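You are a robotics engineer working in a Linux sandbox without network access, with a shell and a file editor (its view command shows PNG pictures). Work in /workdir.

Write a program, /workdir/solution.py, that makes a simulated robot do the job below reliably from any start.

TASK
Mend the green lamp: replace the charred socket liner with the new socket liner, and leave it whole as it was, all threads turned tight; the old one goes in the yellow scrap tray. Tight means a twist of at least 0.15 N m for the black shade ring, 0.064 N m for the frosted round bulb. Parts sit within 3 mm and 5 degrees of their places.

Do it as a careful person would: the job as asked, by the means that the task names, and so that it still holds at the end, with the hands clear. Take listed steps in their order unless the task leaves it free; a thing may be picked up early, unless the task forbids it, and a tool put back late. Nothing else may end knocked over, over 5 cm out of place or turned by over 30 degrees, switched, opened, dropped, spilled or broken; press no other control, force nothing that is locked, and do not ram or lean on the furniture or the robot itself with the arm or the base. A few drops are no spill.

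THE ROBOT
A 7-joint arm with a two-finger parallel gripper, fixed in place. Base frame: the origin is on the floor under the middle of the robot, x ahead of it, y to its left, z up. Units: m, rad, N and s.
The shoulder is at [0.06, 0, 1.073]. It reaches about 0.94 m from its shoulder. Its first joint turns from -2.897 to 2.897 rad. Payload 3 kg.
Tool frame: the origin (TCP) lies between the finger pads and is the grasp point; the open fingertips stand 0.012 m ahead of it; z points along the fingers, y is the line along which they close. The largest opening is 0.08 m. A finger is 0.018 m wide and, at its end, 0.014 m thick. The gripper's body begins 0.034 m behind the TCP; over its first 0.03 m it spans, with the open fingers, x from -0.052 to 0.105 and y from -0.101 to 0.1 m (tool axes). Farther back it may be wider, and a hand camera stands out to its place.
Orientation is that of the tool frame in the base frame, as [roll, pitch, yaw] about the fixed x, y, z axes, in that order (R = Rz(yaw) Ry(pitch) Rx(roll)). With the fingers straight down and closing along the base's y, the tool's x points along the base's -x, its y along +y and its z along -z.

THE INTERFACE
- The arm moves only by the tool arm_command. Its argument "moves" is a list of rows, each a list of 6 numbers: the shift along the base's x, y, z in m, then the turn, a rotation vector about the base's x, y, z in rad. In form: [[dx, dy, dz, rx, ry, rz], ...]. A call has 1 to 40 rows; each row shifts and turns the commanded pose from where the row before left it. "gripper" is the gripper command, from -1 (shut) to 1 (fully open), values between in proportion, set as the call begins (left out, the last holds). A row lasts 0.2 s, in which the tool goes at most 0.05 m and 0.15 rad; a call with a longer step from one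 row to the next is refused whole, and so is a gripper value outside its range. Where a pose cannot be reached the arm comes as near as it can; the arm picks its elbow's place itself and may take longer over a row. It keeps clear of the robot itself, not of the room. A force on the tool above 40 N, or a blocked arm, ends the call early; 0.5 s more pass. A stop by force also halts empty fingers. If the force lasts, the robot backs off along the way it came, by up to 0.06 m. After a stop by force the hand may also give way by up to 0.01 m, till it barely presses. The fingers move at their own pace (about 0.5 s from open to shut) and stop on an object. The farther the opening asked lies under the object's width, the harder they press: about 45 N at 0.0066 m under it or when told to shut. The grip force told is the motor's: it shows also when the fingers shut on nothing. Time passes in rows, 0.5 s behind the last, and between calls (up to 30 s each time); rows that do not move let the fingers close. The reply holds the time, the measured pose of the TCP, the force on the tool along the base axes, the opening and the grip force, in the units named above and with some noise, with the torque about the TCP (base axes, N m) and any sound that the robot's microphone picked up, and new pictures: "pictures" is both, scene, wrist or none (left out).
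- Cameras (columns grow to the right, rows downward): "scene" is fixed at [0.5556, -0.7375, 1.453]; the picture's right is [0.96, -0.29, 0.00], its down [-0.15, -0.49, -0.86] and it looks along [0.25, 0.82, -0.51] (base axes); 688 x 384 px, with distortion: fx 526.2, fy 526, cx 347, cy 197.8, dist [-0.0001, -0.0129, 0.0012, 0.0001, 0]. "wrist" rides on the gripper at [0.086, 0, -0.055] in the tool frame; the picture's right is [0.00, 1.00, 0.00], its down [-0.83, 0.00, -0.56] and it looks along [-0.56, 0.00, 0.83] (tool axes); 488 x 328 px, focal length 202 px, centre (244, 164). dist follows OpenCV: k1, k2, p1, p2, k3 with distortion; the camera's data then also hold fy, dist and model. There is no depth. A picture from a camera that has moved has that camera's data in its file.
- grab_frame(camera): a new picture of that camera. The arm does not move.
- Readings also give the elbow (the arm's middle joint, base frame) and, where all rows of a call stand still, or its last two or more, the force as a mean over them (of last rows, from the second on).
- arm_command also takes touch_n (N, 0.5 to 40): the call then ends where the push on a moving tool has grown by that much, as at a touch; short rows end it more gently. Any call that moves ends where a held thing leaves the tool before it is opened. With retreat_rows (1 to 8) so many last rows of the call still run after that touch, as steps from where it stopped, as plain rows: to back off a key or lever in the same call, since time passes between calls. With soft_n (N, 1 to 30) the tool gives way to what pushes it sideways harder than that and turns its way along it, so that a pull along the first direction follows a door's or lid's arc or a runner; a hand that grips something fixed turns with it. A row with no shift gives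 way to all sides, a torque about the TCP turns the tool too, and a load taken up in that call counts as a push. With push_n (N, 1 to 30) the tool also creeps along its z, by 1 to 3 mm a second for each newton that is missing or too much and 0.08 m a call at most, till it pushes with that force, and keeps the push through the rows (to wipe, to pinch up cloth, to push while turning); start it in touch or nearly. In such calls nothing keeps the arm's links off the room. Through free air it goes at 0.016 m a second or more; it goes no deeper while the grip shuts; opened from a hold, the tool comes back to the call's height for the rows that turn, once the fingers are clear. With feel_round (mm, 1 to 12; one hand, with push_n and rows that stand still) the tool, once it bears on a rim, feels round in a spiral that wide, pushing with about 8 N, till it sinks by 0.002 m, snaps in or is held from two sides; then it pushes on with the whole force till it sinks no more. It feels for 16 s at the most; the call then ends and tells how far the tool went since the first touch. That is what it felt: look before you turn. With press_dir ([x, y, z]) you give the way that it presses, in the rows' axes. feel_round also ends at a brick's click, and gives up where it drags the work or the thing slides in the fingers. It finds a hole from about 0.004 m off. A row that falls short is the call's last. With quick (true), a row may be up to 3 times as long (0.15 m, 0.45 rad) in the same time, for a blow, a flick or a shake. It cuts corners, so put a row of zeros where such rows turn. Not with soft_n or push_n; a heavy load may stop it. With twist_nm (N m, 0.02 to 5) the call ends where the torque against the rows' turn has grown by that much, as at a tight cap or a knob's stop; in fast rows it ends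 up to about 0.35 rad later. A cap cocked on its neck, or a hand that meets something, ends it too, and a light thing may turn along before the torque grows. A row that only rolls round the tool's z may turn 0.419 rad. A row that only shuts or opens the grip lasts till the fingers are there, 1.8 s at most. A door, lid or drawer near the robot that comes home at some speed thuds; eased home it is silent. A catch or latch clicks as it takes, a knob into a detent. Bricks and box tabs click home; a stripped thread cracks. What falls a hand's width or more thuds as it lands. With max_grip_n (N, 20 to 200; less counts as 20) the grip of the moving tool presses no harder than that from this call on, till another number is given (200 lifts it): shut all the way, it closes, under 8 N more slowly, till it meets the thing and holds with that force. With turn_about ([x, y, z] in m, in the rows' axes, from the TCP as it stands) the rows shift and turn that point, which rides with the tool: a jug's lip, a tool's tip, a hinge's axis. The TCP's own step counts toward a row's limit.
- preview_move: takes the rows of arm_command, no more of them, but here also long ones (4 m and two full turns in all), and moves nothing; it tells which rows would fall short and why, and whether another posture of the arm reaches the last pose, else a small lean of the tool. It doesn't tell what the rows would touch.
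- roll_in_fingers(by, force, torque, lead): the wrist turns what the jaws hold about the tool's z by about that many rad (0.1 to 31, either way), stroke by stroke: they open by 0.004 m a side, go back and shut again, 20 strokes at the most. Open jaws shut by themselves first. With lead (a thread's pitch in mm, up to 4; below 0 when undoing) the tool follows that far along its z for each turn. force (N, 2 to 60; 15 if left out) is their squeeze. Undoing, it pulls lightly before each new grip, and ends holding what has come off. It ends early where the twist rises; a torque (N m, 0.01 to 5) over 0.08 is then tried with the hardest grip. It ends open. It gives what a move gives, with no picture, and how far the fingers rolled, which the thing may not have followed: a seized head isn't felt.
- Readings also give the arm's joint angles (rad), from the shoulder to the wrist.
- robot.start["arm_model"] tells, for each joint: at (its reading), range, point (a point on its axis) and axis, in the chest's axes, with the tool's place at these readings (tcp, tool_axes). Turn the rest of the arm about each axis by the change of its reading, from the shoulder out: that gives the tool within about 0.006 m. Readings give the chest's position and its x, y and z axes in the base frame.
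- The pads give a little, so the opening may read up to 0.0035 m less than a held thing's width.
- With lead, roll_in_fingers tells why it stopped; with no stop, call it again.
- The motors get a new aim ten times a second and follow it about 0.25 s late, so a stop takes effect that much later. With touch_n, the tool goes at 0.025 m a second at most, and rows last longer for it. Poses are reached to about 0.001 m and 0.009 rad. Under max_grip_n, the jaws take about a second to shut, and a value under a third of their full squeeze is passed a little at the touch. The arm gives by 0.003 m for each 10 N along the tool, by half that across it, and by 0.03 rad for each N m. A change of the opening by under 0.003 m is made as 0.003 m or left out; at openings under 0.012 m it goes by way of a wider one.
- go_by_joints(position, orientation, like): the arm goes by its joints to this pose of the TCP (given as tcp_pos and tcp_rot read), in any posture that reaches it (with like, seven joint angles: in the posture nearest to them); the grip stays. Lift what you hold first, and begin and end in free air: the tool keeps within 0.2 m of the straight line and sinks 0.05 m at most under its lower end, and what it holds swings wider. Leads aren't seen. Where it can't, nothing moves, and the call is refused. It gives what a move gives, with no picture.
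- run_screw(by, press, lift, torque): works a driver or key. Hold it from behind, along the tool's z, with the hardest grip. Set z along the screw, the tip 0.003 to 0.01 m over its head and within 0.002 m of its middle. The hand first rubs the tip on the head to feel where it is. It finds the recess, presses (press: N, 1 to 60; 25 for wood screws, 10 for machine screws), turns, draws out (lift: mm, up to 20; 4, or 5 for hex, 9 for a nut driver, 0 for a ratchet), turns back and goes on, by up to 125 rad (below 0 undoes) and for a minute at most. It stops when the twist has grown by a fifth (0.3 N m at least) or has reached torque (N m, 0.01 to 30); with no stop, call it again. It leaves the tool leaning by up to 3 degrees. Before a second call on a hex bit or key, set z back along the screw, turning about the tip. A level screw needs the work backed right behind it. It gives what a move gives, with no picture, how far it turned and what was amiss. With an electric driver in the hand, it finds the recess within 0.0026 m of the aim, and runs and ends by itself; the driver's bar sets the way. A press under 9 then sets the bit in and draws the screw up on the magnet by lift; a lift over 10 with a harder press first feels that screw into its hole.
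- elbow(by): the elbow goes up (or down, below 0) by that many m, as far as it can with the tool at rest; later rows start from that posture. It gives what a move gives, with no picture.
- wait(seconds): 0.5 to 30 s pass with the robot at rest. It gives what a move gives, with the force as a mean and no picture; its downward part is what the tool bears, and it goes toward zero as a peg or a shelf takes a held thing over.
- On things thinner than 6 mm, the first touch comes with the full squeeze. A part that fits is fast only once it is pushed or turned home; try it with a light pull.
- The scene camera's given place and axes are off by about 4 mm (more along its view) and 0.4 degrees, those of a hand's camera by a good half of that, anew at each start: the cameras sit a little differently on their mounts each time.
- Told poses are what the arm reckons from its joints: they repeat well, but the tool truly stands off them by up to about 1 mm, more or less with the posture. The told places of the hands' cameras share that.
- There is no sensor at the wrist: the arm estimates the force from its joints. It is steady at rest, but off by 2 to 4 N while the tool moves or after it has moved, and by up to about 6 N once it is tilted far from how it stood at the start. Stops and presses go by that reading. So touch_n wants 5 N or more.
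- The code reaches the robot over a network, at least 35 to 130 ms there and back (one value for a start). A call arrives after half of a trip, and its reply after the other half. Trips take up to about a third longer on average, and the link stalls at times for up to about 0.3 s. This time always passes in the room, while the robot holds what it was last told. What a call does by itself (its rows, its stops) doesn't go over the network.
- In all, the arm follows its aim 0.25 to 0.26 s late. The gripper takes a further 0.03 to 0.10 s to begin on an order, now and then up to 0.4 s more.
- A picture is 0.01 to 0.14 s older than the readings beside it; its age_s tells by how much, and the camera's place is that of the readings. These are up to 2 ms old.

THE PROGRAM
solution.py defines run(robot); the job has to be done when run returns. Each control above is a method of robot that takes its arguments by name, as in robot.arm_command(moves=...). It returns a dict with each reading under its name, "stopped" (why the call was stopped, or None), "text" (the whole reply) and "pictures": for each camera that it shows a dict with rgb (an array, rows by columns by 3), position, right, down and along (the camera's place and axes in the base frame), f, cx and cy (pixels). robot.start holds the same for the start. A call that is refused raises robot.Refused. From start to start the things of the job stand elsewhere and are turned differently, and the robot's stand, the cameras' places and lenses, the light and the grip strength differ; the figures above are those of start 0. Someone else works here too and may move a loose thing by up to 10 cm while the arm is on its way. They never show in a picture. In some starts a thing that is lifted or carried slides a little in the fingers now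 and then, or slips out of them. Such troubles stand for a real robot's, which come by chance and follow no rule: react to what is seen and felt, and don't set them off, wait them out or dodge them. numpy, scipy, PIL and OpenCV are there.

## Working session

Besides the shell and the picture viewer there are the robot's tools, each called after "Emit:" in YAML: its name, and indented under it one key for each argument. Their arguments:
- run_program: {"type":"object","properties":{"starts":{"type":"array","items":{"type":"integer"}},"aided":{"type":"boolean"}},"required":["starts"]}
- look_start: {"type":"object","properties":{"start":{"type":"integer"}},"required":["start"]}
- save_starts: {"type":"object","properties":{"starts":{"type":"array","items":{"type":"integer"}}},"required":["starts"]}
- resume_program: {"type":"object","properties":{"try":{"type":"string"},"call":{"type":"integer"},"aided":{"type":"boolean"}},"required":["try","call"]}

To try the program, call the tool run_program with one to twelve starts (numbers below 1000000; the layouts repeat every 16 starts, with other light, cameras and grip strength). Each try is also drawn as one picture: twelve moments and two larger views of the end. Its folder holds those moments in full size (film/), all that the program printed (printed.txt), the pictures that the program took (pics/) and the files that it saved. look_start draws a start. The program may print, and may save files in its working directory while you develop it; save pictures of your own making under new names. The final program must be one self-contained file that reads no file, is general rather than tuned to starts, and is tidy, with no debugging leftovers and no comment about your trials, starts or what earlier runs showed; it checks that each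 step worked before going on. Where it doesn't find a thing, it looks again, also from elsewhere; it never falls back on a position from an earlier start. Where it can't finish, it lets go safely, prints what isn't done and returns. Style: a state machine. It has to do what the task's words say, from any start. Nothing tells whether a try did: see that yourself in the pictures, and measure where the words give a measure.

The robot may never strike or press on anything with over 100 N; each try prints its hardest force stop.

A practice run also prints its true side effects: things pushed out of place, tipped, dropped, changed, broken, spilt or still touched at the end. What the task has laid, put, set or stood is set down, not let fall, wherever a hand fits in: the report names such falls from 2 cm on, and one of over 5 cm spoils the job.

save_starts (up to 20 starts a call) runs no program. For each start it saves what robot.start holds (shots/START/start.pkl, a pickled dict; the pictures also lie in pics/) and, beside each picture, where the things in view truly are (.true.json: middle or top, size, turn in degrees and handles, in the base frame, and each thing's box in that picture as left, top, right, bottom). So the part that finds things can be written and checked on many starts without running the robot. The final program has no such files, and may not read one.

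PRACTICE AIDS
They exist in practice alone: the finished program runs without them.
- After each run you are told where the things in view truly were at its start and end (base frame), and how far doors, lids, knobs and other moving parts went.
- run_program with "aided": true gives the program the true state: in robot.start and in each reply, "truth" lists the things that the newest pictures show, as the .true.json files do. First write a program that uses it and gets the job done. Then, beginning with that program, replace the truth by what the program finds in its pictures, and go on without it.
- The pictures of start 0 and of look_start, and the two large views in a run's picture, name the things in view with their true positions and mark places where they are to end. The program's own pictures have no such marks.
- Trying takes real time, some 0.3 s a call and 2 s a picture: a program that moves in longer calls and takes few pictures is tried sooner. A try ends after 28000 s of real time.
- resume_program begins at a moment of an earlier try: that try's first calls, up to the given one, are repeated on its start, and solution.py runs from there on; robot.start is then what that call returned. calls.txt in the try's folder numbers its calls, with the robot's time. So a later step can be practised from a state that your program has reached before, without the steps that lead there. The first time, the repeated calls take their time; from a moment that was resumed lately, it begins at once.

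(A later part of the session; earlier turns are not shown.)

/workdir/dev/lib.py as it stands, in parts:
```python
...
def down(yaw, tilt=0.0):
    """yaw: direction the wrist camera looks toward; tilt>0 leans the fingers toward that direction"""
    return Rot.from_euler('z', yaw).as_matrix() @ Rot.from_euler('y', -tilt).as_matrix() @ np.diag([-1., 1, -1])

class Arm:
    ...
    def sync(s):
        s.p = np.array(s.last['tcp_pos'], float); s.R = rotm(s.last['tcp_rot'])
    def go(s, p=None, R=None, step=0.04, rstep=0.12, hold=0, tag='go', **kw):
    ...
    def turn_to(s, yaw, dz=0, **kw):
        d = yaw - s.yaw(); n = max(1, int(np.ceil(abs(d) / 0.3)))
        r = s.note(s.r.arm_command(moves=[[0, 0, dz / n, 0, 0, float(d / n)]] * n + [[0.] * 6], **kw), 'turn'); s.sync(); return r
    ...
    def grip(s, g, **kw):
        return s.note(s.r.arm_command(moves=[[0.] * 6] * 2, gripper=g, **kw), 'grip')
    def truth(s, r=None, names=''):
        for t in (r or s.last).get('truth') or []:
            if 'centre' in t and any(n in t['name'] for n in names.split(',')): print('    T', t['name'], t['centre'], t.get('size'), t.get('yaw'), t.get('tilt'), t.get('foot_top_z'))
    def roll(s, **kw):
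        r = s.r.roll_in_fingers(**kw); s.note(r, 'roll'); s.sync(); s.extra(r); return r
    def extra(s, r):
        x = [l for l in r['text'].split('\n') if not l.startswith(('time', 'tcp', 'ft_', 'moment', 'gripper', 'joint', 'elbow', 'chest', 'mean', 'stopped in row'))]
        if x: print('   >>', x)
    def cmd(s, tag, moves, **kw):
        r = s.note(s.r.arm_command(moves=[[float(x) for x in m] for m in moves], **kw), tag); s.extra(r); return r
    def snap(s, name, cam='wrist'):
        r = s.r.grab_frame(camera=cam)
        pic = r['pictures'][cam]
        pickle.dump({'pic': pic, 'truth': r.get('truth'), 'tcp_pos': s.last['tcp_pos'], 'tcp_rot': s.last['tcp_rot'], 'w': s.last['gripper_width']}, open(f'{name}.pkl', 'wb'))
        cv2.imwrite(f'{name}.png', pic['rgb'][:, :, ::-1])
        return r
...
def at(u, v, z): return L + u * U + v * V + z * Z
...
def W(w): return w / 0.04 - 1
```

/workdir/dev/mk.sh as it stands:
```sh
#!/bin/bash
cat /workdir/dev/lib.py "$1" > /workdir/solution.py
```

```bash
cd /workdir; R=$(ls -d runs/* | tail -1); echo $R; grep -v "^grip\|^b " $R/printed.txt | cut -c1-290 | head -12; tail -1 $R/calls.txt
```

```text
runs/013_start0
up t=291.1 [0.6355, 0.296, 0.8339] [3.142, 0.0, -2.354] F [1.3, 1.3, 2.2] M [-0.35, 0.14, -0.11] w 0.06 0.0 
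free+ [-0.09, -0.09, -0.08, -0.06, -0.05, -0.06, -0.03, -0.06] -0.065 [3.138, 0.0, -2.04] [3.5, 4.3, 2.7] {'shell': (-45.0, [0.637, 0.297, 0.825]), 'ring': (-45.0, [0.637, 0.297, 0.827]), 'base': (-45.0, [0.637, 0.297, 0.795])}
free- [-0.01, -0.12, -0.08, -0.12, -0.05, -0.04, -0.09, -0.06] -0.071 [3.141, 0.0, -2.353] [1.8, 1.4, 1.7] {'shell': (-45.0, [0.637, 0.297, 0.825]), 'ring': (-45.0, [0.637, 0.297, 0.827]), 'base': (-45.0, [0.637, 0.297, 0.795])}
free+ [-0.04, -0.03, -0.06, -0.1, -0.11, -0.03, -0.15, -0.13] -0.081 [-3.142, 0.0, -2.04] [0.2, 2.1, 1.8] {'shell': (-45.0, [0.637, 0.297, 0.825]), 'ring': (-45.0, [0.637, 0.297, 0.827]), 'base': (-45.0, [0.637, 0.297, 0.795])}
free- [-0.08, -0.07, -0.15, -0.11, -0.07, -0.07, -0.04, -0.06] -0.081 [3.138, 0.0, -2.351] [1.5, 4.6, 0.8] {'shell': (-45.0, [0.637, 0.297, 0.825]), 'ring': (-45.0, [0.637, 0.297, 0.827]), 'base': (-45.0, [0.637, 0.297, 0.795])}
tight [0.04, 0.08, 0.08, 0.09, 0.06, 0.02, -0.03, -0.03] 0.039 [3.138, 0.0, -2.672] [1.9, 3.4, 1.3] {'shell': (-57.0, [0.637, 0.297, 0.825]), 'ring': (-63.0, [0.637, 0.297, 0.827]), 'base': (-45.0, [0.637, 0.297, 0.795])}
tight [-0.06, -0.07, -0.08, -0.12, -0.11, -0.12, -0.11, -0.07] -0.092 [3.138, -0.001, -2.993] [1.2, 3.2, 2.4] {'shell': (-74.0, [0.637, 0.297, 0.825]), 'ring': (-82.0, [0.637, 0.297, 0.827]), 'base': (-45.0, [0.637, 0.297, 0.795])}
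tw0.1 t=352.4 [0.6355, 0.2955, 0.8339] [3.14, -0.004, -2.485] F [0.3, 4.0, 2.4] M [-0.59, -0.04, -0.17] w 0.049 44.9 stopped in row 2: the torque grew by the amount asked; the commanded pose is now the measured one
{'shell': (-74.0, [0.637, 0.297, 0.825]), 'ring': (-82.0, [0.637, 0.297, 0.827]), 'base': (-45.0, [0.637, 0.297, 0.795])}
tw0.15 t=356.7 [0.6363, 0.2953, 0.8344] [3.14, -0.003, -1.974] F [2.3, 4.1, 0.3] M [-0.49, 0.04, -0.21] w 0.049 45.1 stopped in row 2: the torque grew by the amount asked; the commanded pose is now the measured one
{'shell': (-75.0, [0.637, 0.297, 0.825]), 'ring': (-83.0, [0.637, 0.297, 0.827]), 'base': (-45.0, [0.637, 0.297, 0.795])}
tw0.2 t=361.3 [0.6368, 0.2955, 0.8344] [3.138, -0.007, -1.47] F [0.7, 1.2, 1.4] M [-0.28, -0.06, -0.16] w 0.049 44.8 stopped in row 3: the torque grew by the amount asked; the commanded pose is now the measured one
326 453.1 s grab_frame
```

```bash
cd /workdir; grep -A1 "^tw0" runs/013_start0/printed.txt | cut -c1-200 | tail -4; cat > dev/e11.py <<'E'
def run(robot):
    a = Arm(robot)
    def yw():
        r = robot.grab_frame(camera='wrist')
        return {t['name'].split()[-1]: t['yaw'] for t in r['truth'] if t['name'].split()[-1] in ('ring', 'shell', 'base')}
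    def tw(d, n, t):
        y0 = a.last['tcp_rot'][2]
        a.last = r = robot.arm_command(moves=[[0, 0, 0, 0, 0, d]] * n, twist_nm=t)
        print('tw', d, t, 'turned %.3f' % (r['tcp_rot'][2] - y0), r['moment'][2], (r['stopped'] or '')[:40], yw())
    a.grip(W(0.06)); a.sync()
    a.cmd('up', [[0, 0, 0.004, 0, 0, 0.12]] + [[0, 0, 0, 0, 0, 0.12]] * 4 + [[0] * 6])
    for t in (0.03, 0.05, 0.08, 0.12): tw(-0.02, 8, t); tw(0.02, 8, t)
    a.grip(-1)
    for t in (0.1, 0.15, 0.2, 0.25, 0.3, 0.35, 0.4, 0.5, 0.6):
        tw(-0.01, 12, t); a.last = robot.wait(seconds=1)
    print('roll')
    for t in (0.2, 0.3):
        a.roll(by=0.6, force=40, torque=t, lead=2); print(yw())
E
dev/mk.sh dev/e11.py
```

```text
{'shell': (-75.0, [0.637, 0.296, 0.825]), 'ring': (-84.0, [0.637, 0.296, 0.827]), 'base': (-45.0, [0.637, 0.296, 0.795])}
--
tw0.3 t=366.2 [0.637, 0.2961, 0.8347] [3.138, -0.009, -0.979] F [1.0, 1.7, 1.5] M [-0.27, 0.0, -0.09] w 0.049 44.6 stopped in row 3: the torque grew by the amount asked; the commanded pose is now the 
{'shell': (-77.0, [0.637, 0.296, 0.825]), 'ring': (-86.0, [0.637, 0.296, 0.827]), 'base': (-45.0, [0.637, 0.296, 0.795])}
```

Emit:
resume_program:
  try: "runs/012_start0"
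  call: 166
  aided: true

```text
start 0: the program ran to its end; ended at 395 s after 50 calls; force stops 0; side effects: none; picture: runs/014_start0/film.png
truly, at the start (base frame, m): new socket liner middle [0.552, 0.433, 0.768], turned 11.0 degrees; green enamel shade middle [0.636, 0.297, 0.831], turned -45.0 degrees; opal lamp dome middle [0.636, 0.297, 0.886], turned -45.0 degrees; yellow scrap tray top [0.784, 0.136, 0.755], turned 45.0 degrees; yellow scrap tray middle [0.784, 0.136, 0.762], turned -45.0 degrees
truly, at the end (base frame, m): new socket liner middle [0.637, 0.297, 0.822], turned 10.0 degrees; green enamel shade middle [0.637, 0.297, 0.831], turned -114.0 degrees; opal lamp dome middle [0.615, 0.516, 0.798], turned -45.0 degrees; brass socket shell middle [0.637, 0.297, 0.825], turned -114.0 degrees; black shade ring middle [0.637, 0.297, 0.827], turned -122.0 degrees; frosted round bulb middle [0.7, 0.198, 0.789], turned 35.0 degrees; charred socket liner middle [0.783, 0.136, 0.772], turned -45.0 degrees; yellow scrap tray top [0.784, 0.136, 0.755], turned 45.0 degrees; green lamp base middle [0.637, 0.297, 0.795], turned -45.0 degrees; lamp repair board middle [0.682, 0.357, 0.754], turned -45.0 degrees; brown lamp plug middle [0.781, 0.282, 0.758], turned 45.0 degrees; brown lamp cord middle [0.827, 0.265, 0.754]; yellow scrap tray middle [0.784, 0.136, 0.762], turned -45.0 degrees
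[-3.134, 0.004, -2.355] F [1.2, 1.8, 1.7] M [-0.37, 0.14, -0.09] w 0.06 0.0 
up t=291.9 [0.6357, 0.2966, 0.8352] [-3.138, -0.002, -1.752] F [1.7, 3.3, 0.7] M [-0.59, 0.04, -0.08] w 0.06 0.2 
tw -0.02 0.03 turned -0.096 -0.09 stopped in row 6: the torque grew by the {'shell': -45.0, 'ring': -45.0, 'base': -45.0}
tw 0.02 0.03 turned 0.031 -0.09 stopped in row 3: the torque grew by the {'shell': -45.0, 'ring': -45.0, 'base': -45.0}
tw -0.02 0.05 turned -0.129 -0.06 stopped in row 8: the torque grew by the {'shell': -45.0, 'ring': -45.0, 'base': -45.0}
tw 0.02 0.05 turned 0.153 -0.13  {'shell': -45.0, 'ring': -45.0, 'base': -45.0}
tw -0.02 0.08 turned -0.157 -0.07  {'shell': -45.0, 'ring': -45.0, 'base': -45.0}
tw 0.02 0.08 turned 0.159 -0.08  {'shell': -45.0, 'ring': -45.0, 'base': -45.0}
tw -0.02 0.12 turned -0.157 -0.09  {'shell': -45.0, 'ring': -45.0, 'base': -45.0}
tw 0.02 0.12 turned 0.156 -0.15  {'shell': -45.0, 'ring': -45.0, 'base': -45.0}
grip t=311.6 [0.6369, 0.2969, 0.8355] [-3.138, 0.0, -1.787] F [4.7, 2.7, 0.4] M [-0.4, 0.31, -0.1] w 0.049 44.6 
tw -0.01 0.1 turned -0.119 -0.07  {'shell': -50.0, 'ring': -52.0, 'base': -45.0}
tw -0.01 0.15 turned -0.078 -0.06 stopped in row 9: the torque grew by the {'shell': -54.0, 'ring': -56.0, 'base': -45.0}
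tw -0.01 0.2 turned -0.117 -0.01  {'shell': -60.0, 'ring': -63.0, 'base': -45.0}
tw -0.01 0.25 turned -0.116 0.02  {'shell': -66.0, 'ring': -70.0, 'base': -45.0}
tw -0.01 0.3 turned -0.120 -0.04  {'shell': -73.0, 'ring': -77.0, 'base': -45.0}
tw -0.01 0.35 turned -0.119 -0.05  {'shell': -79.0, 'ring': -83.0, 'base': -45.0}
tw -0.01 0.4 turned -0.122 -0.07  {'shell': -86.0, 'ring': -90.0, 'base': -45.0}
tw -0.01 0.5 turned -0.120 -0.05  {'shell': -93.0, 'ring': -97.0, 'base': -45.0}
tw -0.01 0.6 turned -0.115 -0.08  {'shell': -99.0, 'ring': -104.0, 'base': -45.0}
roll
roll t=382.1 [0.6366, 0.2966, 0.8418] [3.141, 0.005, -2.842] F [0.4, 2.0, 3.4] M [-0.37, -0.04, 0.03] w 0.08 0.0 the twist at the wrist rose to the torque asked for
   >> ['fingers rolled: 0.035', 'strokes: 2', 'stopped: the twist at the wrist rose to the torque asked for']
{'shell': -111.0, 'ring': -117.0, 'base': -45.0}
roll t=395.2 [0.6366, 0.2966, 0.8419] [3.141, 0.005, -2.903] F [0.2, 2.3, 2.5] M [-0.41, -0.04, -0.02] w 0.0712 0.0 the twist at the wrist rose to the torque asked for
   >> ['fingers rolled: 0.017', 'strokes: 2', 'stopped: the twist at the wrist rose to the torque asked for']
{'shell': -114.0, 'ring': -122.0, 'base': -45.0}
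```

```bash
cd /workdir; R=$(ls -d runs/* | tail -1); echo $R; grep -v "^grip\|^b " $R/printed.txt | cut -c1-290 | head -12; tail -1 $R/calls.txt
```

```text
runs/014_start0
up t=291.9 [0.6357, 0.2966, 0.8352] [-3.138, -0.002, -1.752] F [1.7, 3.3, 0.7] M [-0.59, 0.04, -0.08] w 0.06 0.2 
tw -0.02 0.03 turned -0.096 -0.09 stopped in row 6: the torque grew by the {'shell': -45.0, 'ring': -45.0, 'base': -45.0}
tw 0.02 0.03 turned 0.031 -0.09 stopped in row 3: the torque grew by the {'shell': -45.0, 'ring': -45.0, 'base': -45.0}
tw -0.02 0.05 turned -0.129 -0.06 stopped in row 8: the torque grew by the {'shell': -45.0, 'ring': -45.0, 'base': -45.0}
tw 0.02 0.05 turned 0.153 -0.13  {'shell': -45.0, 'ring': -45.0, 'base': -45.0}
tw -0.02 0.08 turned -0.157 -0.07  {'shell': -45.0, 'ring': -45.0, 'base': -45.0}
tw 0.02 0.08 turned 0.159 -0.08  {'shell': -45.0, 'ring': -45.0, 'base': -45.0}
tw -0.02 0.12 turned -0.157 -0.09  {'shell': -45.0, 'ring': -45.0, 'base': -45.0}
tw 0.02 0.12 turned 0.156 -0.15  {'shell': -45.0, 'ring': -45.0, 'base': -45.0}
tw -0.01 0.1 turned -0.119 -0.07  {'shell': -50.0, 'ring': -52.0, 'base': -45.0}
tw -0.01 0.15 turned -0.078 -0.06 stopped in row 9: the torque grew by the {'shell': -54.0, 'ring': -56.0, 'base': -45.0}
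tw -0.01 0.2 turned -0.117 -0.01  {'shell': -60.0, 'ring': -63.0, 'base': -45.0}
216 395.2 s grab_frame
```

```bash
cd /workdir; cat > dev/e12.py <<'E'
def run(robot):
    a = Arm(robot)
    a.grip(W(0.06)); a.sync()
    a.cmd('up', [[0, 0, 0.03, 0, 0, 0]] * 2 + [[0] * 6]); a.sync()
    Y2 = Y + np.pi / 2
    a.go(at(0.115, -0.025, 0.90)); a.turn_to(Y2); a.go(at(0.115, -0.025, 0.87), down(Y2), hold=2); a.snap('bb')
    a.go(at(0.115, -0.025, 0.804), hold=2)
    a.grip(-1, max_grip_n=25); a.truth(a.snap('bg'), 'bulb')
    a.go(at(0.115, -0.025, 0.91), step=0.02, hold=2); a.truth(a.snap('bh'), 'bulb')
    a.go(at(0.0004, 0.0002, 0.91), hold=2); a.truth(a.snap('bh2'), 'bulb')
    a.go(at(0.0004, 0.0002, 0.87), step=0.004, touch_n=5); a.extra(a.last); a.truth(a.snap('bh3'), 'bulb')
    for k in range(3):
        r = a.roll(by=20, force=15, torque=0.1, lead=2.8); a.truth(a.snap('bh4'), 'bulb,base')
        if r['stopped']: break
E
dev/mk.sh dev/e12.py
```

```text
(no output)
```

Emit:
resume_program:
  try: "runs/012_start0"
  call: 166
  aided: true

```text
start 0: the program ran to its end; ended at 375 s after 17 calls; force stops 0; side effects: lp bulb is still touched; picture: runs/015_start0/film.png
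truly, at the start (base frame, m): new socket liner middle [0.552, 0.433, 0.768], turned 11.0 degrees; green enamel shade middle [0.636, 0.297, 0.831], turned -45.0 degrees; opal lamp dome middle [0.636, 0.297, 0.886], turned -45.0 degrees; yellow scrap tray top [0.784, 0.136, 0.755], turned 45.0 degrees; yellow scrap tray middle [0.784, 0.136, 0.762], turned -45.0 degrees
truly, at the end (base frame, m): green enamel shade middle [0.637, 0.297, 0.831], turned -45.0 degrees; opal lamp dome middle [0.615, 0.516, 0.798], turned -45.0 degrees; brass socket shell middle [0.637, 0.297, 0.825], turned -45.0 degrees; black shade ring middle [0.637, 0.297, 0.827], turned -45.0 degrees; frosted round bulb middle [0.637, 0.297, 0.863], turned -172.0 degrees; charred socket liner middle [0.783, 0.136, 0.772], turned -45.0 degrees; yellow scrap tray top [0.784, 0.136, 0.755], turned 45.0 degrees; green lamp base middle [0.637, 0.297, 0.795], turned -45.0 degrees; lamp repair board middle [0.682, 0.357, 0.754], turned -45.0 degrees; brown lamp plug middle [0.781, 0.282, 0.758], turned 45.0 degrees; brown lamp cord middle [0.827, 0.265, 0.754]; yellow scrap tray middle [0.784, 0.136, 0.762], turned -45.0 degrees
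grip t=290.1 [0.6366, 0.2967, 0.8365] [-3.134, 0.004, -2.355] F [1.2, 1.8, 1.7] M [-0.37, 0.14, -0.09] w 0.06 0.0 
up t=291.3 [0.6356, 0.2959, 0.8916] [3.141, 0.0, -2.354] F [2.4, 1.4, 0.7] M [-0.21, 0.23, -0.18] w 0.06 0.2 
go t=292.5 [0.7001, 0.1977, 0.8999] [3.138, 0.0, -2.353] F [1.2, 2.2, 2.1] M [-0.47, -0.02, -0.15] w 0.06 0.1 
turn t=294.4 [0.6996, 0.1979, 0.8999] [3.141, -0.007, -0.784] F [-0.7, 1.5, 0.8] M [-0.41, -0.24, -0.06] w 0.06 0.1 
go t=295.6 [0.6997, 0.1983, 0.8698] [-3.14, 0.003, -0.785] F [0.3, 0.7, 2.7] M [-0.16, 0.03, -0.05] w 0.06 0.0 
go t=297.0 [0.6999, 0.1979, 0.8041] [-3.138, 0.005, -0.785] F [-0.5, 1.3, 0.6] M [-0.31, -0.11, -0.03] w 0.06 0.0 
grip t=298.6 [0.7, 0.1979, 0.8042] [-3.138, 0.003, -0.785] F [-0.6, 1.3, 0.6] M [-0.31, -0.11, -0.03] w 0.0432 21.8 
    T frosted round bulb [0.7, 0.198, 0.789] [0.045, 0.045, 0.076] 35.0 0 [0.751, 0.826]
go t=300.8 [0.6996, 0.1978, 0.9102] [-3.138, 0.003, -0.785] F [-0.1, 2.0, 0.7] M [-0.43, -0.15, -0.2] w 0.0432 22.3 
    T frosted round bulb [0.699, 0.198, 0.894] [0.045, 0.045, 0.076] 35.0 0 [0.857, 0.932]
go t=302.4 [0.636, 0.2969, 0.91] [-3.138, 0.003, -0.785] F [0.7, -0.6, 1.6] M [-0.02, -0.07, -0.14] w 0.0432 21.5 
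    T frosted round bulb [0.636, 0.297, 0.894] [0.045, 0.045, 0.076] 35.0 0 [0.857, 0.932]
go t=304.0 [0.6364, 0.2969, 0.8998] [-3.138, 0.003, -0.785] F [0.4, 1.6, 1.8] M [-0.27, -0.03, -0.14] w 0.0432 21.9 stopped in row 5: the force on the tool changed by as much as was asked; the commanded pose now lies on the ro
    T frosted round bulb [0.636, 0.297, 0.884] [0.045, 0.045, 0.076] 35.0 0 [0.846, 0.922]
roll t=375.2 [0.635, 0.2954, 0.9127] [3.121, -0.009, 3.023] F [0.9, 2.3, 1.7] M [-0.42, 0.05, -0.1] w 0.0 24.6 the grip shut on nothing
   >> ['fingers rolled: 15.917', 'strokes: 6', 'stopped: the grip shut on nothing']
    T frosted round bulb [0.637, 0.297, 0.863] [0.045, 0.045, 0.076] -172.0 0 [0.825, 0.901]
    T green lamp base [0.637, 0.297, 0.795] [0.116, 0.116, 0.088] -45.0 0 [0.751, 0.839]
```

```bash
cd /workdir; R=$(ls -d runs/* | tail -1); echo $R; cut -c1-150 $R/printed.txt | head -8; tail -1 $R/calls.txt
```

```text
runs/015_start0
grip t=290.1 [0.6366, 0.2967, 0.8365] [-3.134, 0.004, -2.355] F [1.2, 1.8, 1.7] M [-0.37, 0.14, -0.09] w 0.06 0.0 
up t=291.3 [0.6356, 0.2959, 0.8916] [3.141, 0.0, -2.354] F [2.4, 1.4, 0.7] M [-0.21, 0.23, -0.18] w 0.06 0.2 
go t=292.5 [0.7001, 0.1977, 0.8999] [3.138, 0.0, -2.353] F [1.2, 2.2, 2.1] M [-0.47, -0.02, -0.15] w 0.06 0.1 
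turn t=294.4 [0.6996, 0.1979, 0.8999] [3.141, -0.007, -0.784] F [-0.7, 1.5, 0.8] M [-0.41, -0.24, -0.06] w 0.06 0.1 
go t=295.6 [0.6997, 0.1983, 0.8698] [-3.14, 0.003, -0.785] F [0.3, 0.7, 2.7] M [-0.16, 0.03, -0.05] w 0.06 0.0 
go t=297.0 [0.6999, 0.1979, 0.8041] [-3.138, 0.005, -0.785] F [-0.5, 1.3, 0.6] M [-0.31, -0.11, -0.03] w 0.06 0.0 
grip t=298.6 [0.7, 0.1979, 0.8042] [-3.138, 0.003, -0.785] F [-0.6, 1.3, 0.6] M [-0.31, -0.11, -0.03] w 0.0432 21.8 
    T frosted round bulb [0.7, 0.198, 0.789] [0.045, 0.045, 0.076] 35.0 0 [0.751, 0.826]
183 375.3 s grab_frame
```

```bash
cd /workdir; grep -n "" runs/015_start0/calls.txt | tail -5; cat > dev/e13.py <<'E'
def run(robot):
    a = Arm(robot)
    for k in range(2):
        a.cmd('dn', [[0, 0, -0.003, 0, 0, 0]] * 10, touch_n=7); a.truth(a.snap('bh3'), 'bulb')
    for k in range(3):
        r = a.roll(by=20, force=15, torque=0.1, lead=2.8); a.truth(a.snap('bh4'), 'bulb,base')
        if r['stopped']: break
E
dev/mk.sh dev/e13.py
```

```text
179:179 302.5 s grab_frame
180:180 304.0 s arm_command
181:181 304.1 s grab_frame
182:182 375.2 s roll_in_fingers
183:183 375.3 s grab_frame
```

Emit:
resume_program:
  try: "runs/015_start0"
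  call: 181
  aided: true

```text
start 0: the program ran to its end; ended at 371 s after 6 calls; force stops 0; side effects: none; picture: runs/016_start0/film.png
truly, at the start (base frame, m): new socket liner middle [0.552, 0.433, 0.768], turned 11.0 degrees; green enamel shade middle [0.636, 0.297, 0.831], turned -45.0 degrees; opal lamp dome middle [0.636, 0.297, 0.886], turned -45.0 degrees; yellow scrap tray top [0.784, 0.136, 0.755], turned 45.0 degrees; yellow scrap tray middle [0.784, 0.136, 0.762], turned -45.0 degrees
truly, at the end (base frame, m): new socket liner middle [0.637, 0.296, 0.822], turned 7.0 degrees; green enamel shade middle [0.637, 0.297, 0.831], turned -49.0 degrees; opal lamp dome middle [0.615, 0.516, 0.798], turned -45.0 degrees; brass socket shell middle [0.637, 0.297, 0.825], turned -49.0 degrees; black shade ring middle [0.637, 0.297, 0.827], turned -49.0 degrees; frosted round bulb middle [0.637, 0.297, 0.861], turned -142.0 degrees; charred socket liner middle [0.783, 0.136, 0.772], turned -45.0 degrees; yellow scrap tray top [0.784, 0.136, 0.755], turned 45.0 degrees; green lamp base middle [0.637, 0.297, 0.795], turned -48.0 degrees; lamp repair board middle [0.682, 0.357, 0.754], turned -45.0 degrees; brown lamp plug middle [0.781, 0.282, 0.758], turned 45.0 degrees; brown lamp cord middle [0.827, 0.264, 0.754]; yellow scrap tray middle [0.784, 0.136, 0.762], turned -45.0 degrees
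dn t=306.1 [0.6372, 0.2966, 0.8837] [-3.138, 0.004, -0.785] F [1.7, 2.2, 2.2] M [-0.4, 0.15, 0.0] w 0.0432 21.7 stopped in row 7: the force on the tool changed by as much as was asked; the commanded pose now lies on the ro
    T frosted round bulb [0.637, 0.297, 0.868] [0.045, 0.045, 0.076] 35.0 0 [0.83, 0.906]
dn t=307.3 [0.6372, 0.2966, 0.8838] [-3.138, 0.004, -0.785] F [2.3, 2.4, 1.6] M [-0.36, 0.12, 0.01] w 0.0432 21.9 stopped in row 3: the force on the tool changed by as much as was asked; the commanded pose now lies on the ro
    T frosted round bulb [0.637, 0.297, 0.868] [0.045, 0.045, 0.076] 35.0 0 [0.83, 0.906]
roll t=371.2 [0.6369, 0.2965, 0.8767] [3.119, -0.004, -2.881] F [1.9, 2.7, 2.6] M [-0.51, 0.21, -0.04] w 0.0658 0.1 the twist at the wrist rose to the torque asked for
   >> ['fingers rolled: 15.464', 'strokes: 7', 'stopped: the twist at the wrist rose to the torque asked for']
    T frosted round bulb [0.637, 0.297, 0.861] [0.045, 0.045, 0.076] -142.0 0 [0.823, 0.899]
    T green lamp base [0.637, 0.297, 0.795] [0.116, 0.116, 0.088] -48.0 0 [0.751, 0.839]
```

```bash
cd /workdir; sed -n 64,70p runs/008_start0/calls.txt; cat > dev/e14.py <<'E'
def run(robot):
    a = Arm(robot)
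    def yw():
        r = robot.grab_frame(camera='wrist')
        return {t['name'].split()[-1]: t['yaw'] for t in r['truth'] if t['name'].split()[-1] in ('ring', 'shell', 'base')}
    def tw(d, n, t):
        y0 = a.last['tcp_rot'][2]; m0 = a.last['moment'][2]
        a.last = r = robot.arm_command(moves=[[0, 0, 0, 0, 0, d]] * n, twist_nm=t)
        print('tw', d, t, 'turned %.3f' % (r['tcp_rot'][2] - y0), m0, r['moment'][2], (r['stopped'] or '')[:30], yw())
        return r['stopped']
    a.grip(-1); print(yw())
    for t in (0.08, 0.12, 0.16, 0.2, 0.25):
        if not tw(0.03, 6, t): break
    for rep in range(2):
        print('tighten')
        for t in (0.08, 0.12, 0.16, 0.2, 0.25, 0.3, 0.4):
            for k in range(3):
                if tw(-0.04, 8, t): break
        print('undo')
        for t in (0.12, 0.16, 0.2, 0.25, 0.3, 0.3, 0.4, 0.4):
            tw(0.04, 6, t)
        break
E
dev/mk.sh dev/e14.py
```

```text
64 189.4 s arm_command
65 189.4 s grab_frame
66 190.8 s arm_command
67 190.9 s grab_frame
68 192.1 s arm_command
69 193.2 s arm_command
70 194.5 s arm_command
```

Emit:
resume_program:
  try: "runs/008_start0"
  call: 67
  aided: true

```text
start 0: the program ran to its end; ended at 221 s after 40 calls; force stops 0; side effects: lp ring is still touched; picture: runs/017_start0/film.png
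truly, at the start (base frame, m): new socket liner middle [0.552, 0.433, 0.768], turned 11.0 degrees; green enamel shade middle [0.636, 0.297, 0.831], turned -45.0 degrees; opal lamp dome middle [0.636, 0.297, 0.886], turned -45.0 degrees; yellow scrap tray top [0.784, 0.136, 0.755], turned 45.0 degrees; yellow scrap tray middle [0.784, 0.136, 0.762], turned -45.0 degrees
truly, at the end (base frame, m): new socket liner middle [0.552, 0.433, 0.768], turned 11.0 degrees; green enamel shade middle [0.636, 0.297, 0.831], turned -51.0 degrees; opal lamp dome middle [0.615, 0.516, 0.798], turned -45.0 degrees; brass socket shell middle [0.636, 0.297, 0.825], turned -51.0 degrees; black shade ring middle [0.636, 0.297, 0.827], turned -40.0 degrees; frosted round bulb middle [0.7, 0.198, 0.789], turned 44.0 degrees; charred socket liner middle [0.636, 0.297, 0.822], turned -45.0 degrees; yellow scrap tray top [0.784, 0.136, 0.755], turned 45.0 degrees; green lamp base middle [0.636, 0.297, 0.795], turned -45.0 degrees; lamp repair board middle [0.682, 0.357, 0.754], turned -45.0 degrees; brown lamp plug middle [0.781, 0.282, 0.758], turned 45.0 degrees; brown lamp cord middle [0.826, 0.265, 0.754]; yellow scrap tray middle [0.784, 0.136, 0.762], turned -45.0 degrees
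grip t=192.2 [0.6365, 0.2972, 0.8359] [-3.136, -0.001, -2.358] F [1.5, 2.7, 1.2] M [-0.36, 0.05, -0.03] w 0.0493 26.2 
{'shell': -45.0, 'ring': -45.0, 'base': -45.0}
tw 0.03 0.08 turned 0.059 -0.03 0.01 stopped in row 3: the torque g {'shell': -45.0, 'ring': -42.0, 'base': -45.0}
tw 0.03 0.12 turned 0.165 0.01 -0.12 stopped in row 6: the torque g {'shell': -45.0, 'ring': -32.0, 'base': -45.0}
tw 0.03 0.16 turned 0.176 -0.12 -0.11  {'shell': -45.0, 'ring': -22.0, 'base': -45.0}
tighten
tw -0.04 0.08 turned -0.314 -0.11 -0.12  {'shell': -45.0, 'ring': -40.0, 'base': -45.0}
tw -0.04 0.08 turned -0.084 -0.12 -0.14 stopped in row 3: the torque g {'shell': -45.0, 'ring': -45.0, 'base': -45.0}
tw -0.04 0.12 turned -0.060 -0.14 -0.08 stopped in row 3: the torque g {'shell': -46.0, 'ring': -48.0, 'base': -45.0}
tw -0.04 0.16 turned -0.038 -0.08 -0.05 stopped in row 3: the torque g {'shell': -47.0, 'ring': -50.0, 'base': -45.0}
tw -0.04 0.2 turned -0.143 -0.05 -0.04 stopped in row 5: the torque g {'shell': -53.0, 'ring': -59.0, 'base': -45.0}
tw -0.04 0.25 turned -0.040 -0.04 -0.1 stopped in row 3: the torque g {'shell': -54.0, 'ring': -61.0, 'base': -45.0}
tw -0.04 0.3 turned -0.119 -0.1 -0.09 stopped in row 5: the torque g {'shell': -60.0, 'ring': -68.0, 'base': -45.0}
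tw -0.04 0.4 turned -0.141 -0.09 -0.12 stopped in row 6: the torque g {'shell': -67.0, 'ring': -76.0, 'base': -45.0}
undo
tw 0.04 0.12 turned 0.014 -0.12 0.02 stopped in row 2: the torque g {'shell': -66.0, 'ring': -75.0, 'base': -45.0}
tw 0.04 0.16 turned 0.014 0.02 0.0 stopped in row 2: the torque g {'shell': -66.0, 'ring': -74.0, 'base': -45.0}
tw 0.04 0.2 turned 0.024 0.0 0.08 stopped in row 3: the torque g {'shell': -65.0, 'ring': -73.0, 'base': -45.0}
tw 0.04 0.25 turned 0.021 0.08 0.05 stopped in row 3: the torque g {'shell': -64.0, 'ring': -72.0, 'base': -45.0}
tw 0.04 0.3 turned 0.040 0.05 0.04 stopped in row 3: the torque g {'shell': -62.0, 'ring': -69.0, 'base': -45.0}
tw 0.04 0.3 turned 0.033 0.04 -0.08 stopped in row 3: the torque g {'shell': -61.0, 'ring': -67.0, 'base': -45.0}
tw 0.04 0.4 turned 0.240 -0.08 -0.17  {'shell': -52.0, 'ring': -54.0, 'base': -45.0}
tw 0.04 0.4 turned 0.238 -0.17 0.02  {'shell': -51.0, 'ring': -40.0, 'base': -45.0}
```

```bash
cd /workdir; cat > dev/e15.py <<'E'
def run(robot):
    global L
    a = Arm(robot)
    L = np.array([0.7425, 0.403, 0])
    S = np.array([0.06, 0, 1.073])
    def wd(p, R):
        z = R[:, 2]; c = p - 0.207 * z; d = S - c; d -= z * (d @ z)
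        return np.linalg.norm(c + 0.088 * d / np.linalg.norm(d) - S)
    def pv(p, R):
        r = robot.preview_move(moves=[[float(x) for x in list(p - a.p) + list(Rot.from_matrix(R @ a.R.T).as_rotvec())]])
        print('pv', np.round(p, 3), '%.4f' % wd(p, R), r['text'][:300].replace('\n', ' | '), [k for k in r])
    a.go(at(0, -0.1, 1.03), down(0.55), hold=1)
    for p in (at(0, 0, 1.0), at(0, 0, 1.02), at(0.115, -0.025, 0.9), at(0.218, -0.01, 0.85)): pv(p, down(0.55))
    def g(p, R):
        a.go(p, R, hold=1, tag='%.4f' % wd(p, R)); print('    err', np.round(np.array(a.last['tcp_pos']) - p, 4), a.last['joint angles'], a.last.get("joints allow a turn about the tool's z of"))
    g(at(0, -0.03, 0.99), down(0.55))
    g(at(0, 0, 0.97), down(0.55))
    g(at(0, 0, 0.96), down(0.55))
    a.turn_to(3.0); g(at(0, 0, 0.96), down(3.0)); a.turn_to(-1.2);  g(at(0, 0, 0.96), down(-1.2)); a.turn_to(0.55)
    g(at(0, 0, 1.0), down(0.55))
    g(at(0.05, -0.025, 0.98), down(0.55)); a.turn_to(2.2)
    g(at(0.115, -0.04, 0.96), down(2.2))
    g(at(0.115, -0.025, 0.87), down(2.2))
    g(at(0.115, -0.025, 0.81), down(2.2))
    g(at(0.115, -0.02, 0.81), down(2.2))
    g(at(0.115, -0.04, 0.96), down(2.2)); a.turn_to(0.7)
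    g(at(-0.17, -0.04, 1.0), down(0.7))
    g(at(-0.17, 0.13, 0.95), down(0.75, 0.55))
    g(at(-0.17, 0.13, 0.86), down(0.75, 0.55)); a.snap('s', 'scene')
    g(at(-0.17, 0.15, 0.86), down(0.75, 0.55))
E
dev/mk.sh dev/e15.py
```

```text
(no output)
```

Emit:
run_program:
  starts: [12]
  aided: true

```text
start 12: the program ran to its end; ended at 36 s after 27 calls; force stops 0; side effects: none; picture: runs/018_start12/film.png
truly, at the start (base frame, m): new socket liner middle [0.559, 0.532, 0.768], turned -70.0 degrees; green enamel shade middle [0.742, 0.403, 0.831], turned -45.0 degrees; opal lamp dome middle [0.742, 0.403, 0.886], turned -45.0 degrees; yellow scrap tray top [0.89, 0.242, 0.755], turned 45.0 degrees
truly, at the end (base frame, m): green enamel shade middle [0.742, 0.403, 0.831], turned -45.0 degrees; opal lamp dome middle [0.742, 0.403, 0.886], turned -45.0 degrees; yellow scrap tray top [0.89, 0.242, 0.755], turned 45.0 degrees; lamp repair board middle [0.788, 0.463, 0.754], turned -45.0 degrees; green lamp base middle [0.742, 0.403, 0.795], turned -45.0 degrees; brown lamp plug middle [0.887, 0.389, 0.758], turned 45.0 degrees; brown lamp cord middle [0.932, 0.371, 0.754]; yellow scrap tray middle [0.89, 0.242, 0.762], turned -45.0 degrees
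0001] [0.56, 1.03, -0.073, 0.646, 0.065, 1.463, -0.037] [2.094, -3.665]
0.7041 t=19.2 [0.7603, 0.3499, 0.9805] [3.14, 0.003, -2.597] F [-0.9, 2.7, 0.0] M [-0.25, -0.12, -0.01] w 0.0799 0.0 
    err [ 0.0001 -0.0001  0.0005] [0.504, 0.923, -0.08, 0.888, 0.068, 1.328, -0.106] [2.269, -3.665]
turn t=21.2 [0.7603, 0.3495, 0.9811] [3.14, 0.0, -0.936] F [0.2, 1.3, 1.7] M [-0.15, 0.01, 0.19] w 0.0799 0.1 
0.7101 t=22.4 [0.7956, 0.2937, 0.9593] [3.138, 0.0, -0.946] F [-0.4, 1.5, 1.2] M [-0.26, -0.03, 0.13] w 0.0799 0.0 
    err [ 0.0001  0.0003 -0.0007] [0.309, 1.021, 0.159, 0.773, -0.138, 1.358, -1.773] [4.014, -1.92]
0.7177 t=23.7 [0.8058, 0.3036, 0.8689] [3.138, 0.0, -0.946] F [-0.7, 1.1, -0.3] M [-0.08, 0.0, 0.14] w 0.0799 0.0 
    err [-0.0003 -0.0004 -0.0011] [0.335, 1.243, 0.15, 0.599, -0.148, 1.309, -1.775] [4.014, -1.92]
0.7199 t=25.1 [0.805, 0.3034, 0.8093] [3.14, 0.0, -0.946] F [-0.2, 1.8, 0.4] M [-0.23, -0.06, 0.17] w 0.0799 0.1 
    err [-0.0011 -0.0006 -0.0007] [0.36, 1.358, 0.087, 0.536, -0.089, 1.251, -1.791] [3.84, -1.745]
0.7245 t=25.8 [0.8055, 0.3039, 0.8089] [-3.141, 0.0, -0.946] F [0.3, 1.7, 0.6] M [-0.25, -0.07, 0.16] w 0.0799 0.1 
    err [-0.0042 -0.0036 -0.0011] [0.363, 1.382, 0.08, 0.49, -0.084, 1.271, -1.792] [3.84, -1.92]
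0.7101 t=27.5 [0.7921, 0.2899, 0.9595] [3.14, 0.0, -0.946] F [-1.0, 0.7, -1.0] M [-0.03, -0.28, 0.04] w 0.0799 0.0 
    err [-0.0034 -0.0035 -0.0005] [0.36, 0.972, 0.037, 0.852, -0.031, 1.319, -1.808] [4.014, -1.92]
turn t=29.3 [0.7916, 0.2903, 0.9595] [-3.14, 0.004, -2.44] F [-0.4, -0.5, 0.6] M [0.0, -0.08, 0.11] w 0.0799 0.1 
0.6540 t=31.7 [0.5939, 0.4947, 0.9997] [3.14, 0.0, -2.44] F [-0.9, 0.4, -0.8] M [0.07, -0.12, 0.21] w 0.0799 0.1 
    err [-0.0001 -0.0002 -0.0003] [0.841, 0.637, -0.129, 1.332, 0.086, 1.176, 0.002] [2.269, -3.84]
0.7148 t=33.6 [0.7141, 0.6146, 0.9503] [-3.14, 0.546, -2.386] F [1.4, 1.3, 0.7] M [-0.09, 0.24, 0.15] w 0.0799 0.1 
    err [-0.0001 -0.0005  0.0003] [0.789, 1.185, -0.086, 0.686, 0.098, 0.728, -0.03] [2.269, -3.84]
0.7195 t=35.0 [0.7139, 0.6144, 0.8595] [-3.14, 0.546, -2.388] F [0.1, 1.2, 0.1] M [-0.19, -0.05, 0.23] w 0.0799 0.1 
    err [-0.0003 -0.0007 -0.0005] [0.778, 1.41, -0.075, 0.506, 0.089, 0.682, -0.021] [2.094, -3.665]
0.7394 t=35.9 [0.7138, 0.6145, 0.8599] [-3.14, 0.546, -2.386] F [0.0, 1.2, 0.1] M [-0.18, -0.06, 0.23] w 0.0799 0.0 
  OFF [0.72835786 0.62927417 0.86      ]
    err [-0.0146 -0.0148 -0.0001] [0.778, 1.408, -0.075, 0.506, 0.089, 0.682, -0.021] [2.094, -3.665]
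```

```bash
cd /workdir; R=$(ls -d runs/* | tail -1); echo $R; cut -c1-420 $R/printed.txt | head -20
```

```text
runs/018_start12
go t=2.4 [0.6719, 0.3318, 1.0293] [3.138, 0.002, -2.592] F [-0.6, 1.9, 1.7] M [-0.35, -0.15, 0.06] w 0.0799 0.2 
pv [0.742 0.403 1.   ] 0.7172 every row is in reach ['stopped', 'text', 'every row is in reach', 'truth', 'pictures']
pv [0.742 0.403 1.02 ] 0.7212 every row is in reach ['stopped', 'text', 'every row is in reach', 'truth', 'pictures']
pv [0.806 0.304 0.9  ] 0.7185 every row is in reach ['stopped', 'text', 'every row is in reach', 'truth', 'pictures']
pv [0.89  0.242 0.85 ] 0.7763 would fall short: row 1 (row 1: the arm is stretched; short by 0.095 m and 0.0 rad; no clear posture reaches the last pose from here) ['stopped', 'text', 'would fall short', 'truth', 'pictures']
0.6869 t=4.2 [0.7211, 0.3818, 0.9899] [3.138, 0.002, -2.592] F [-1.1, 1.0, 1.6] M [-0.18, -0.13, 0.27] w 0.0799 0.1 
    err [-0.0002  0.     -0.0001] [0.565, 0.799, -0.07, 1.082, 0.056, 1.26, -0.049] [2.269, -3.84]
0.7122 t=5.5 [0.7427, 0.4032, 0.9706] [3.138, 0.004, -2.593] F [0.4, -0.4, 1.0] M [0.04, 0.04, 0.1] w 0.0799 0.1 
    err [0.0002 0.0002 0.0006] [0.56, 1.011, -0.063, 0.757, 0.058, 1.372, -0.033] [2.269, -3.665]
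0.7108 t=6.4 [0.7421, 0.4034, 0.96] [3.138, 0.002, -2.592] F [0.0, 0.1, 2.0] M [0.0, 0.08, 0.16] w 0.0799 0.0 
    err [-0.0004  0.0004  0.    ] [0.56, 1.011, -0.061, 0.785, 0.056, 1.346, -0.033] [2.269, -3.665]
turn t=9.0 [0.7423, 0.4038, 0.9604] [-3.141, -0.003, -0.14] F [-0.5, 0.1, -0.5] M [0.04, -0.03, 0.02] w 0.0799 0.0 
0.7108 t=10.0 [0.7424, 0.4025, 0.959] [-3.14, 0.005, -0.141] F [-0.8, 0.2, 1.2] M [-0.03, -0.12, 0.01] w 0.0799 0.0 
    err [-0.0001 -0.0005 -0.001 ] [0.41, 1.033, 0.278, 0.766, -0.237, 1.368, -2.395] [4.712, -1.222]
turn t=13.8 [0.7419, 0.4029, 0.9592] [3.138, 0.002, 1.937] F [-0.4, 3.0, 1.0] M [-0.27, -0.23, 0.1] w 0.0799 0.1 
0.7108 t=14.8 [0.7429, 0.4029, 0.9601] [-3.138, -0.002, 1.941] F [0.0, 2.1, -0.1] M [-0.26, -0.15, 0.14] w 0.0799 0.0 
    err [ 0.0004 -0.0001  0.0001] [0.668, 1.044, -0.319, 0.752, 0.281, 1.379, 1.651] [0.524, -5.411]
turn t=16.7 [0.7426, 0.4028, 0.9599] [-3.136, -0.002, -2.587] F [-1.4, 1.1, 2.1] M [-0.15, -0.14, 0.18] w 0.0799 0.0 
0.7172 t=17.9 [0.7425, 0.4025, 1.0001] [3.14, 0.004, -2.588] F [1.0, 0.7, -0.1] M [-0.06, 0.11, 0.07] w 0.0799 0.0 
    err [ 0.     -0.0005  0.0001] [0.56, 1.03, -0.073, 0.646, 0.065, 1.463, -0.037] [2.094, -3.665]
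```

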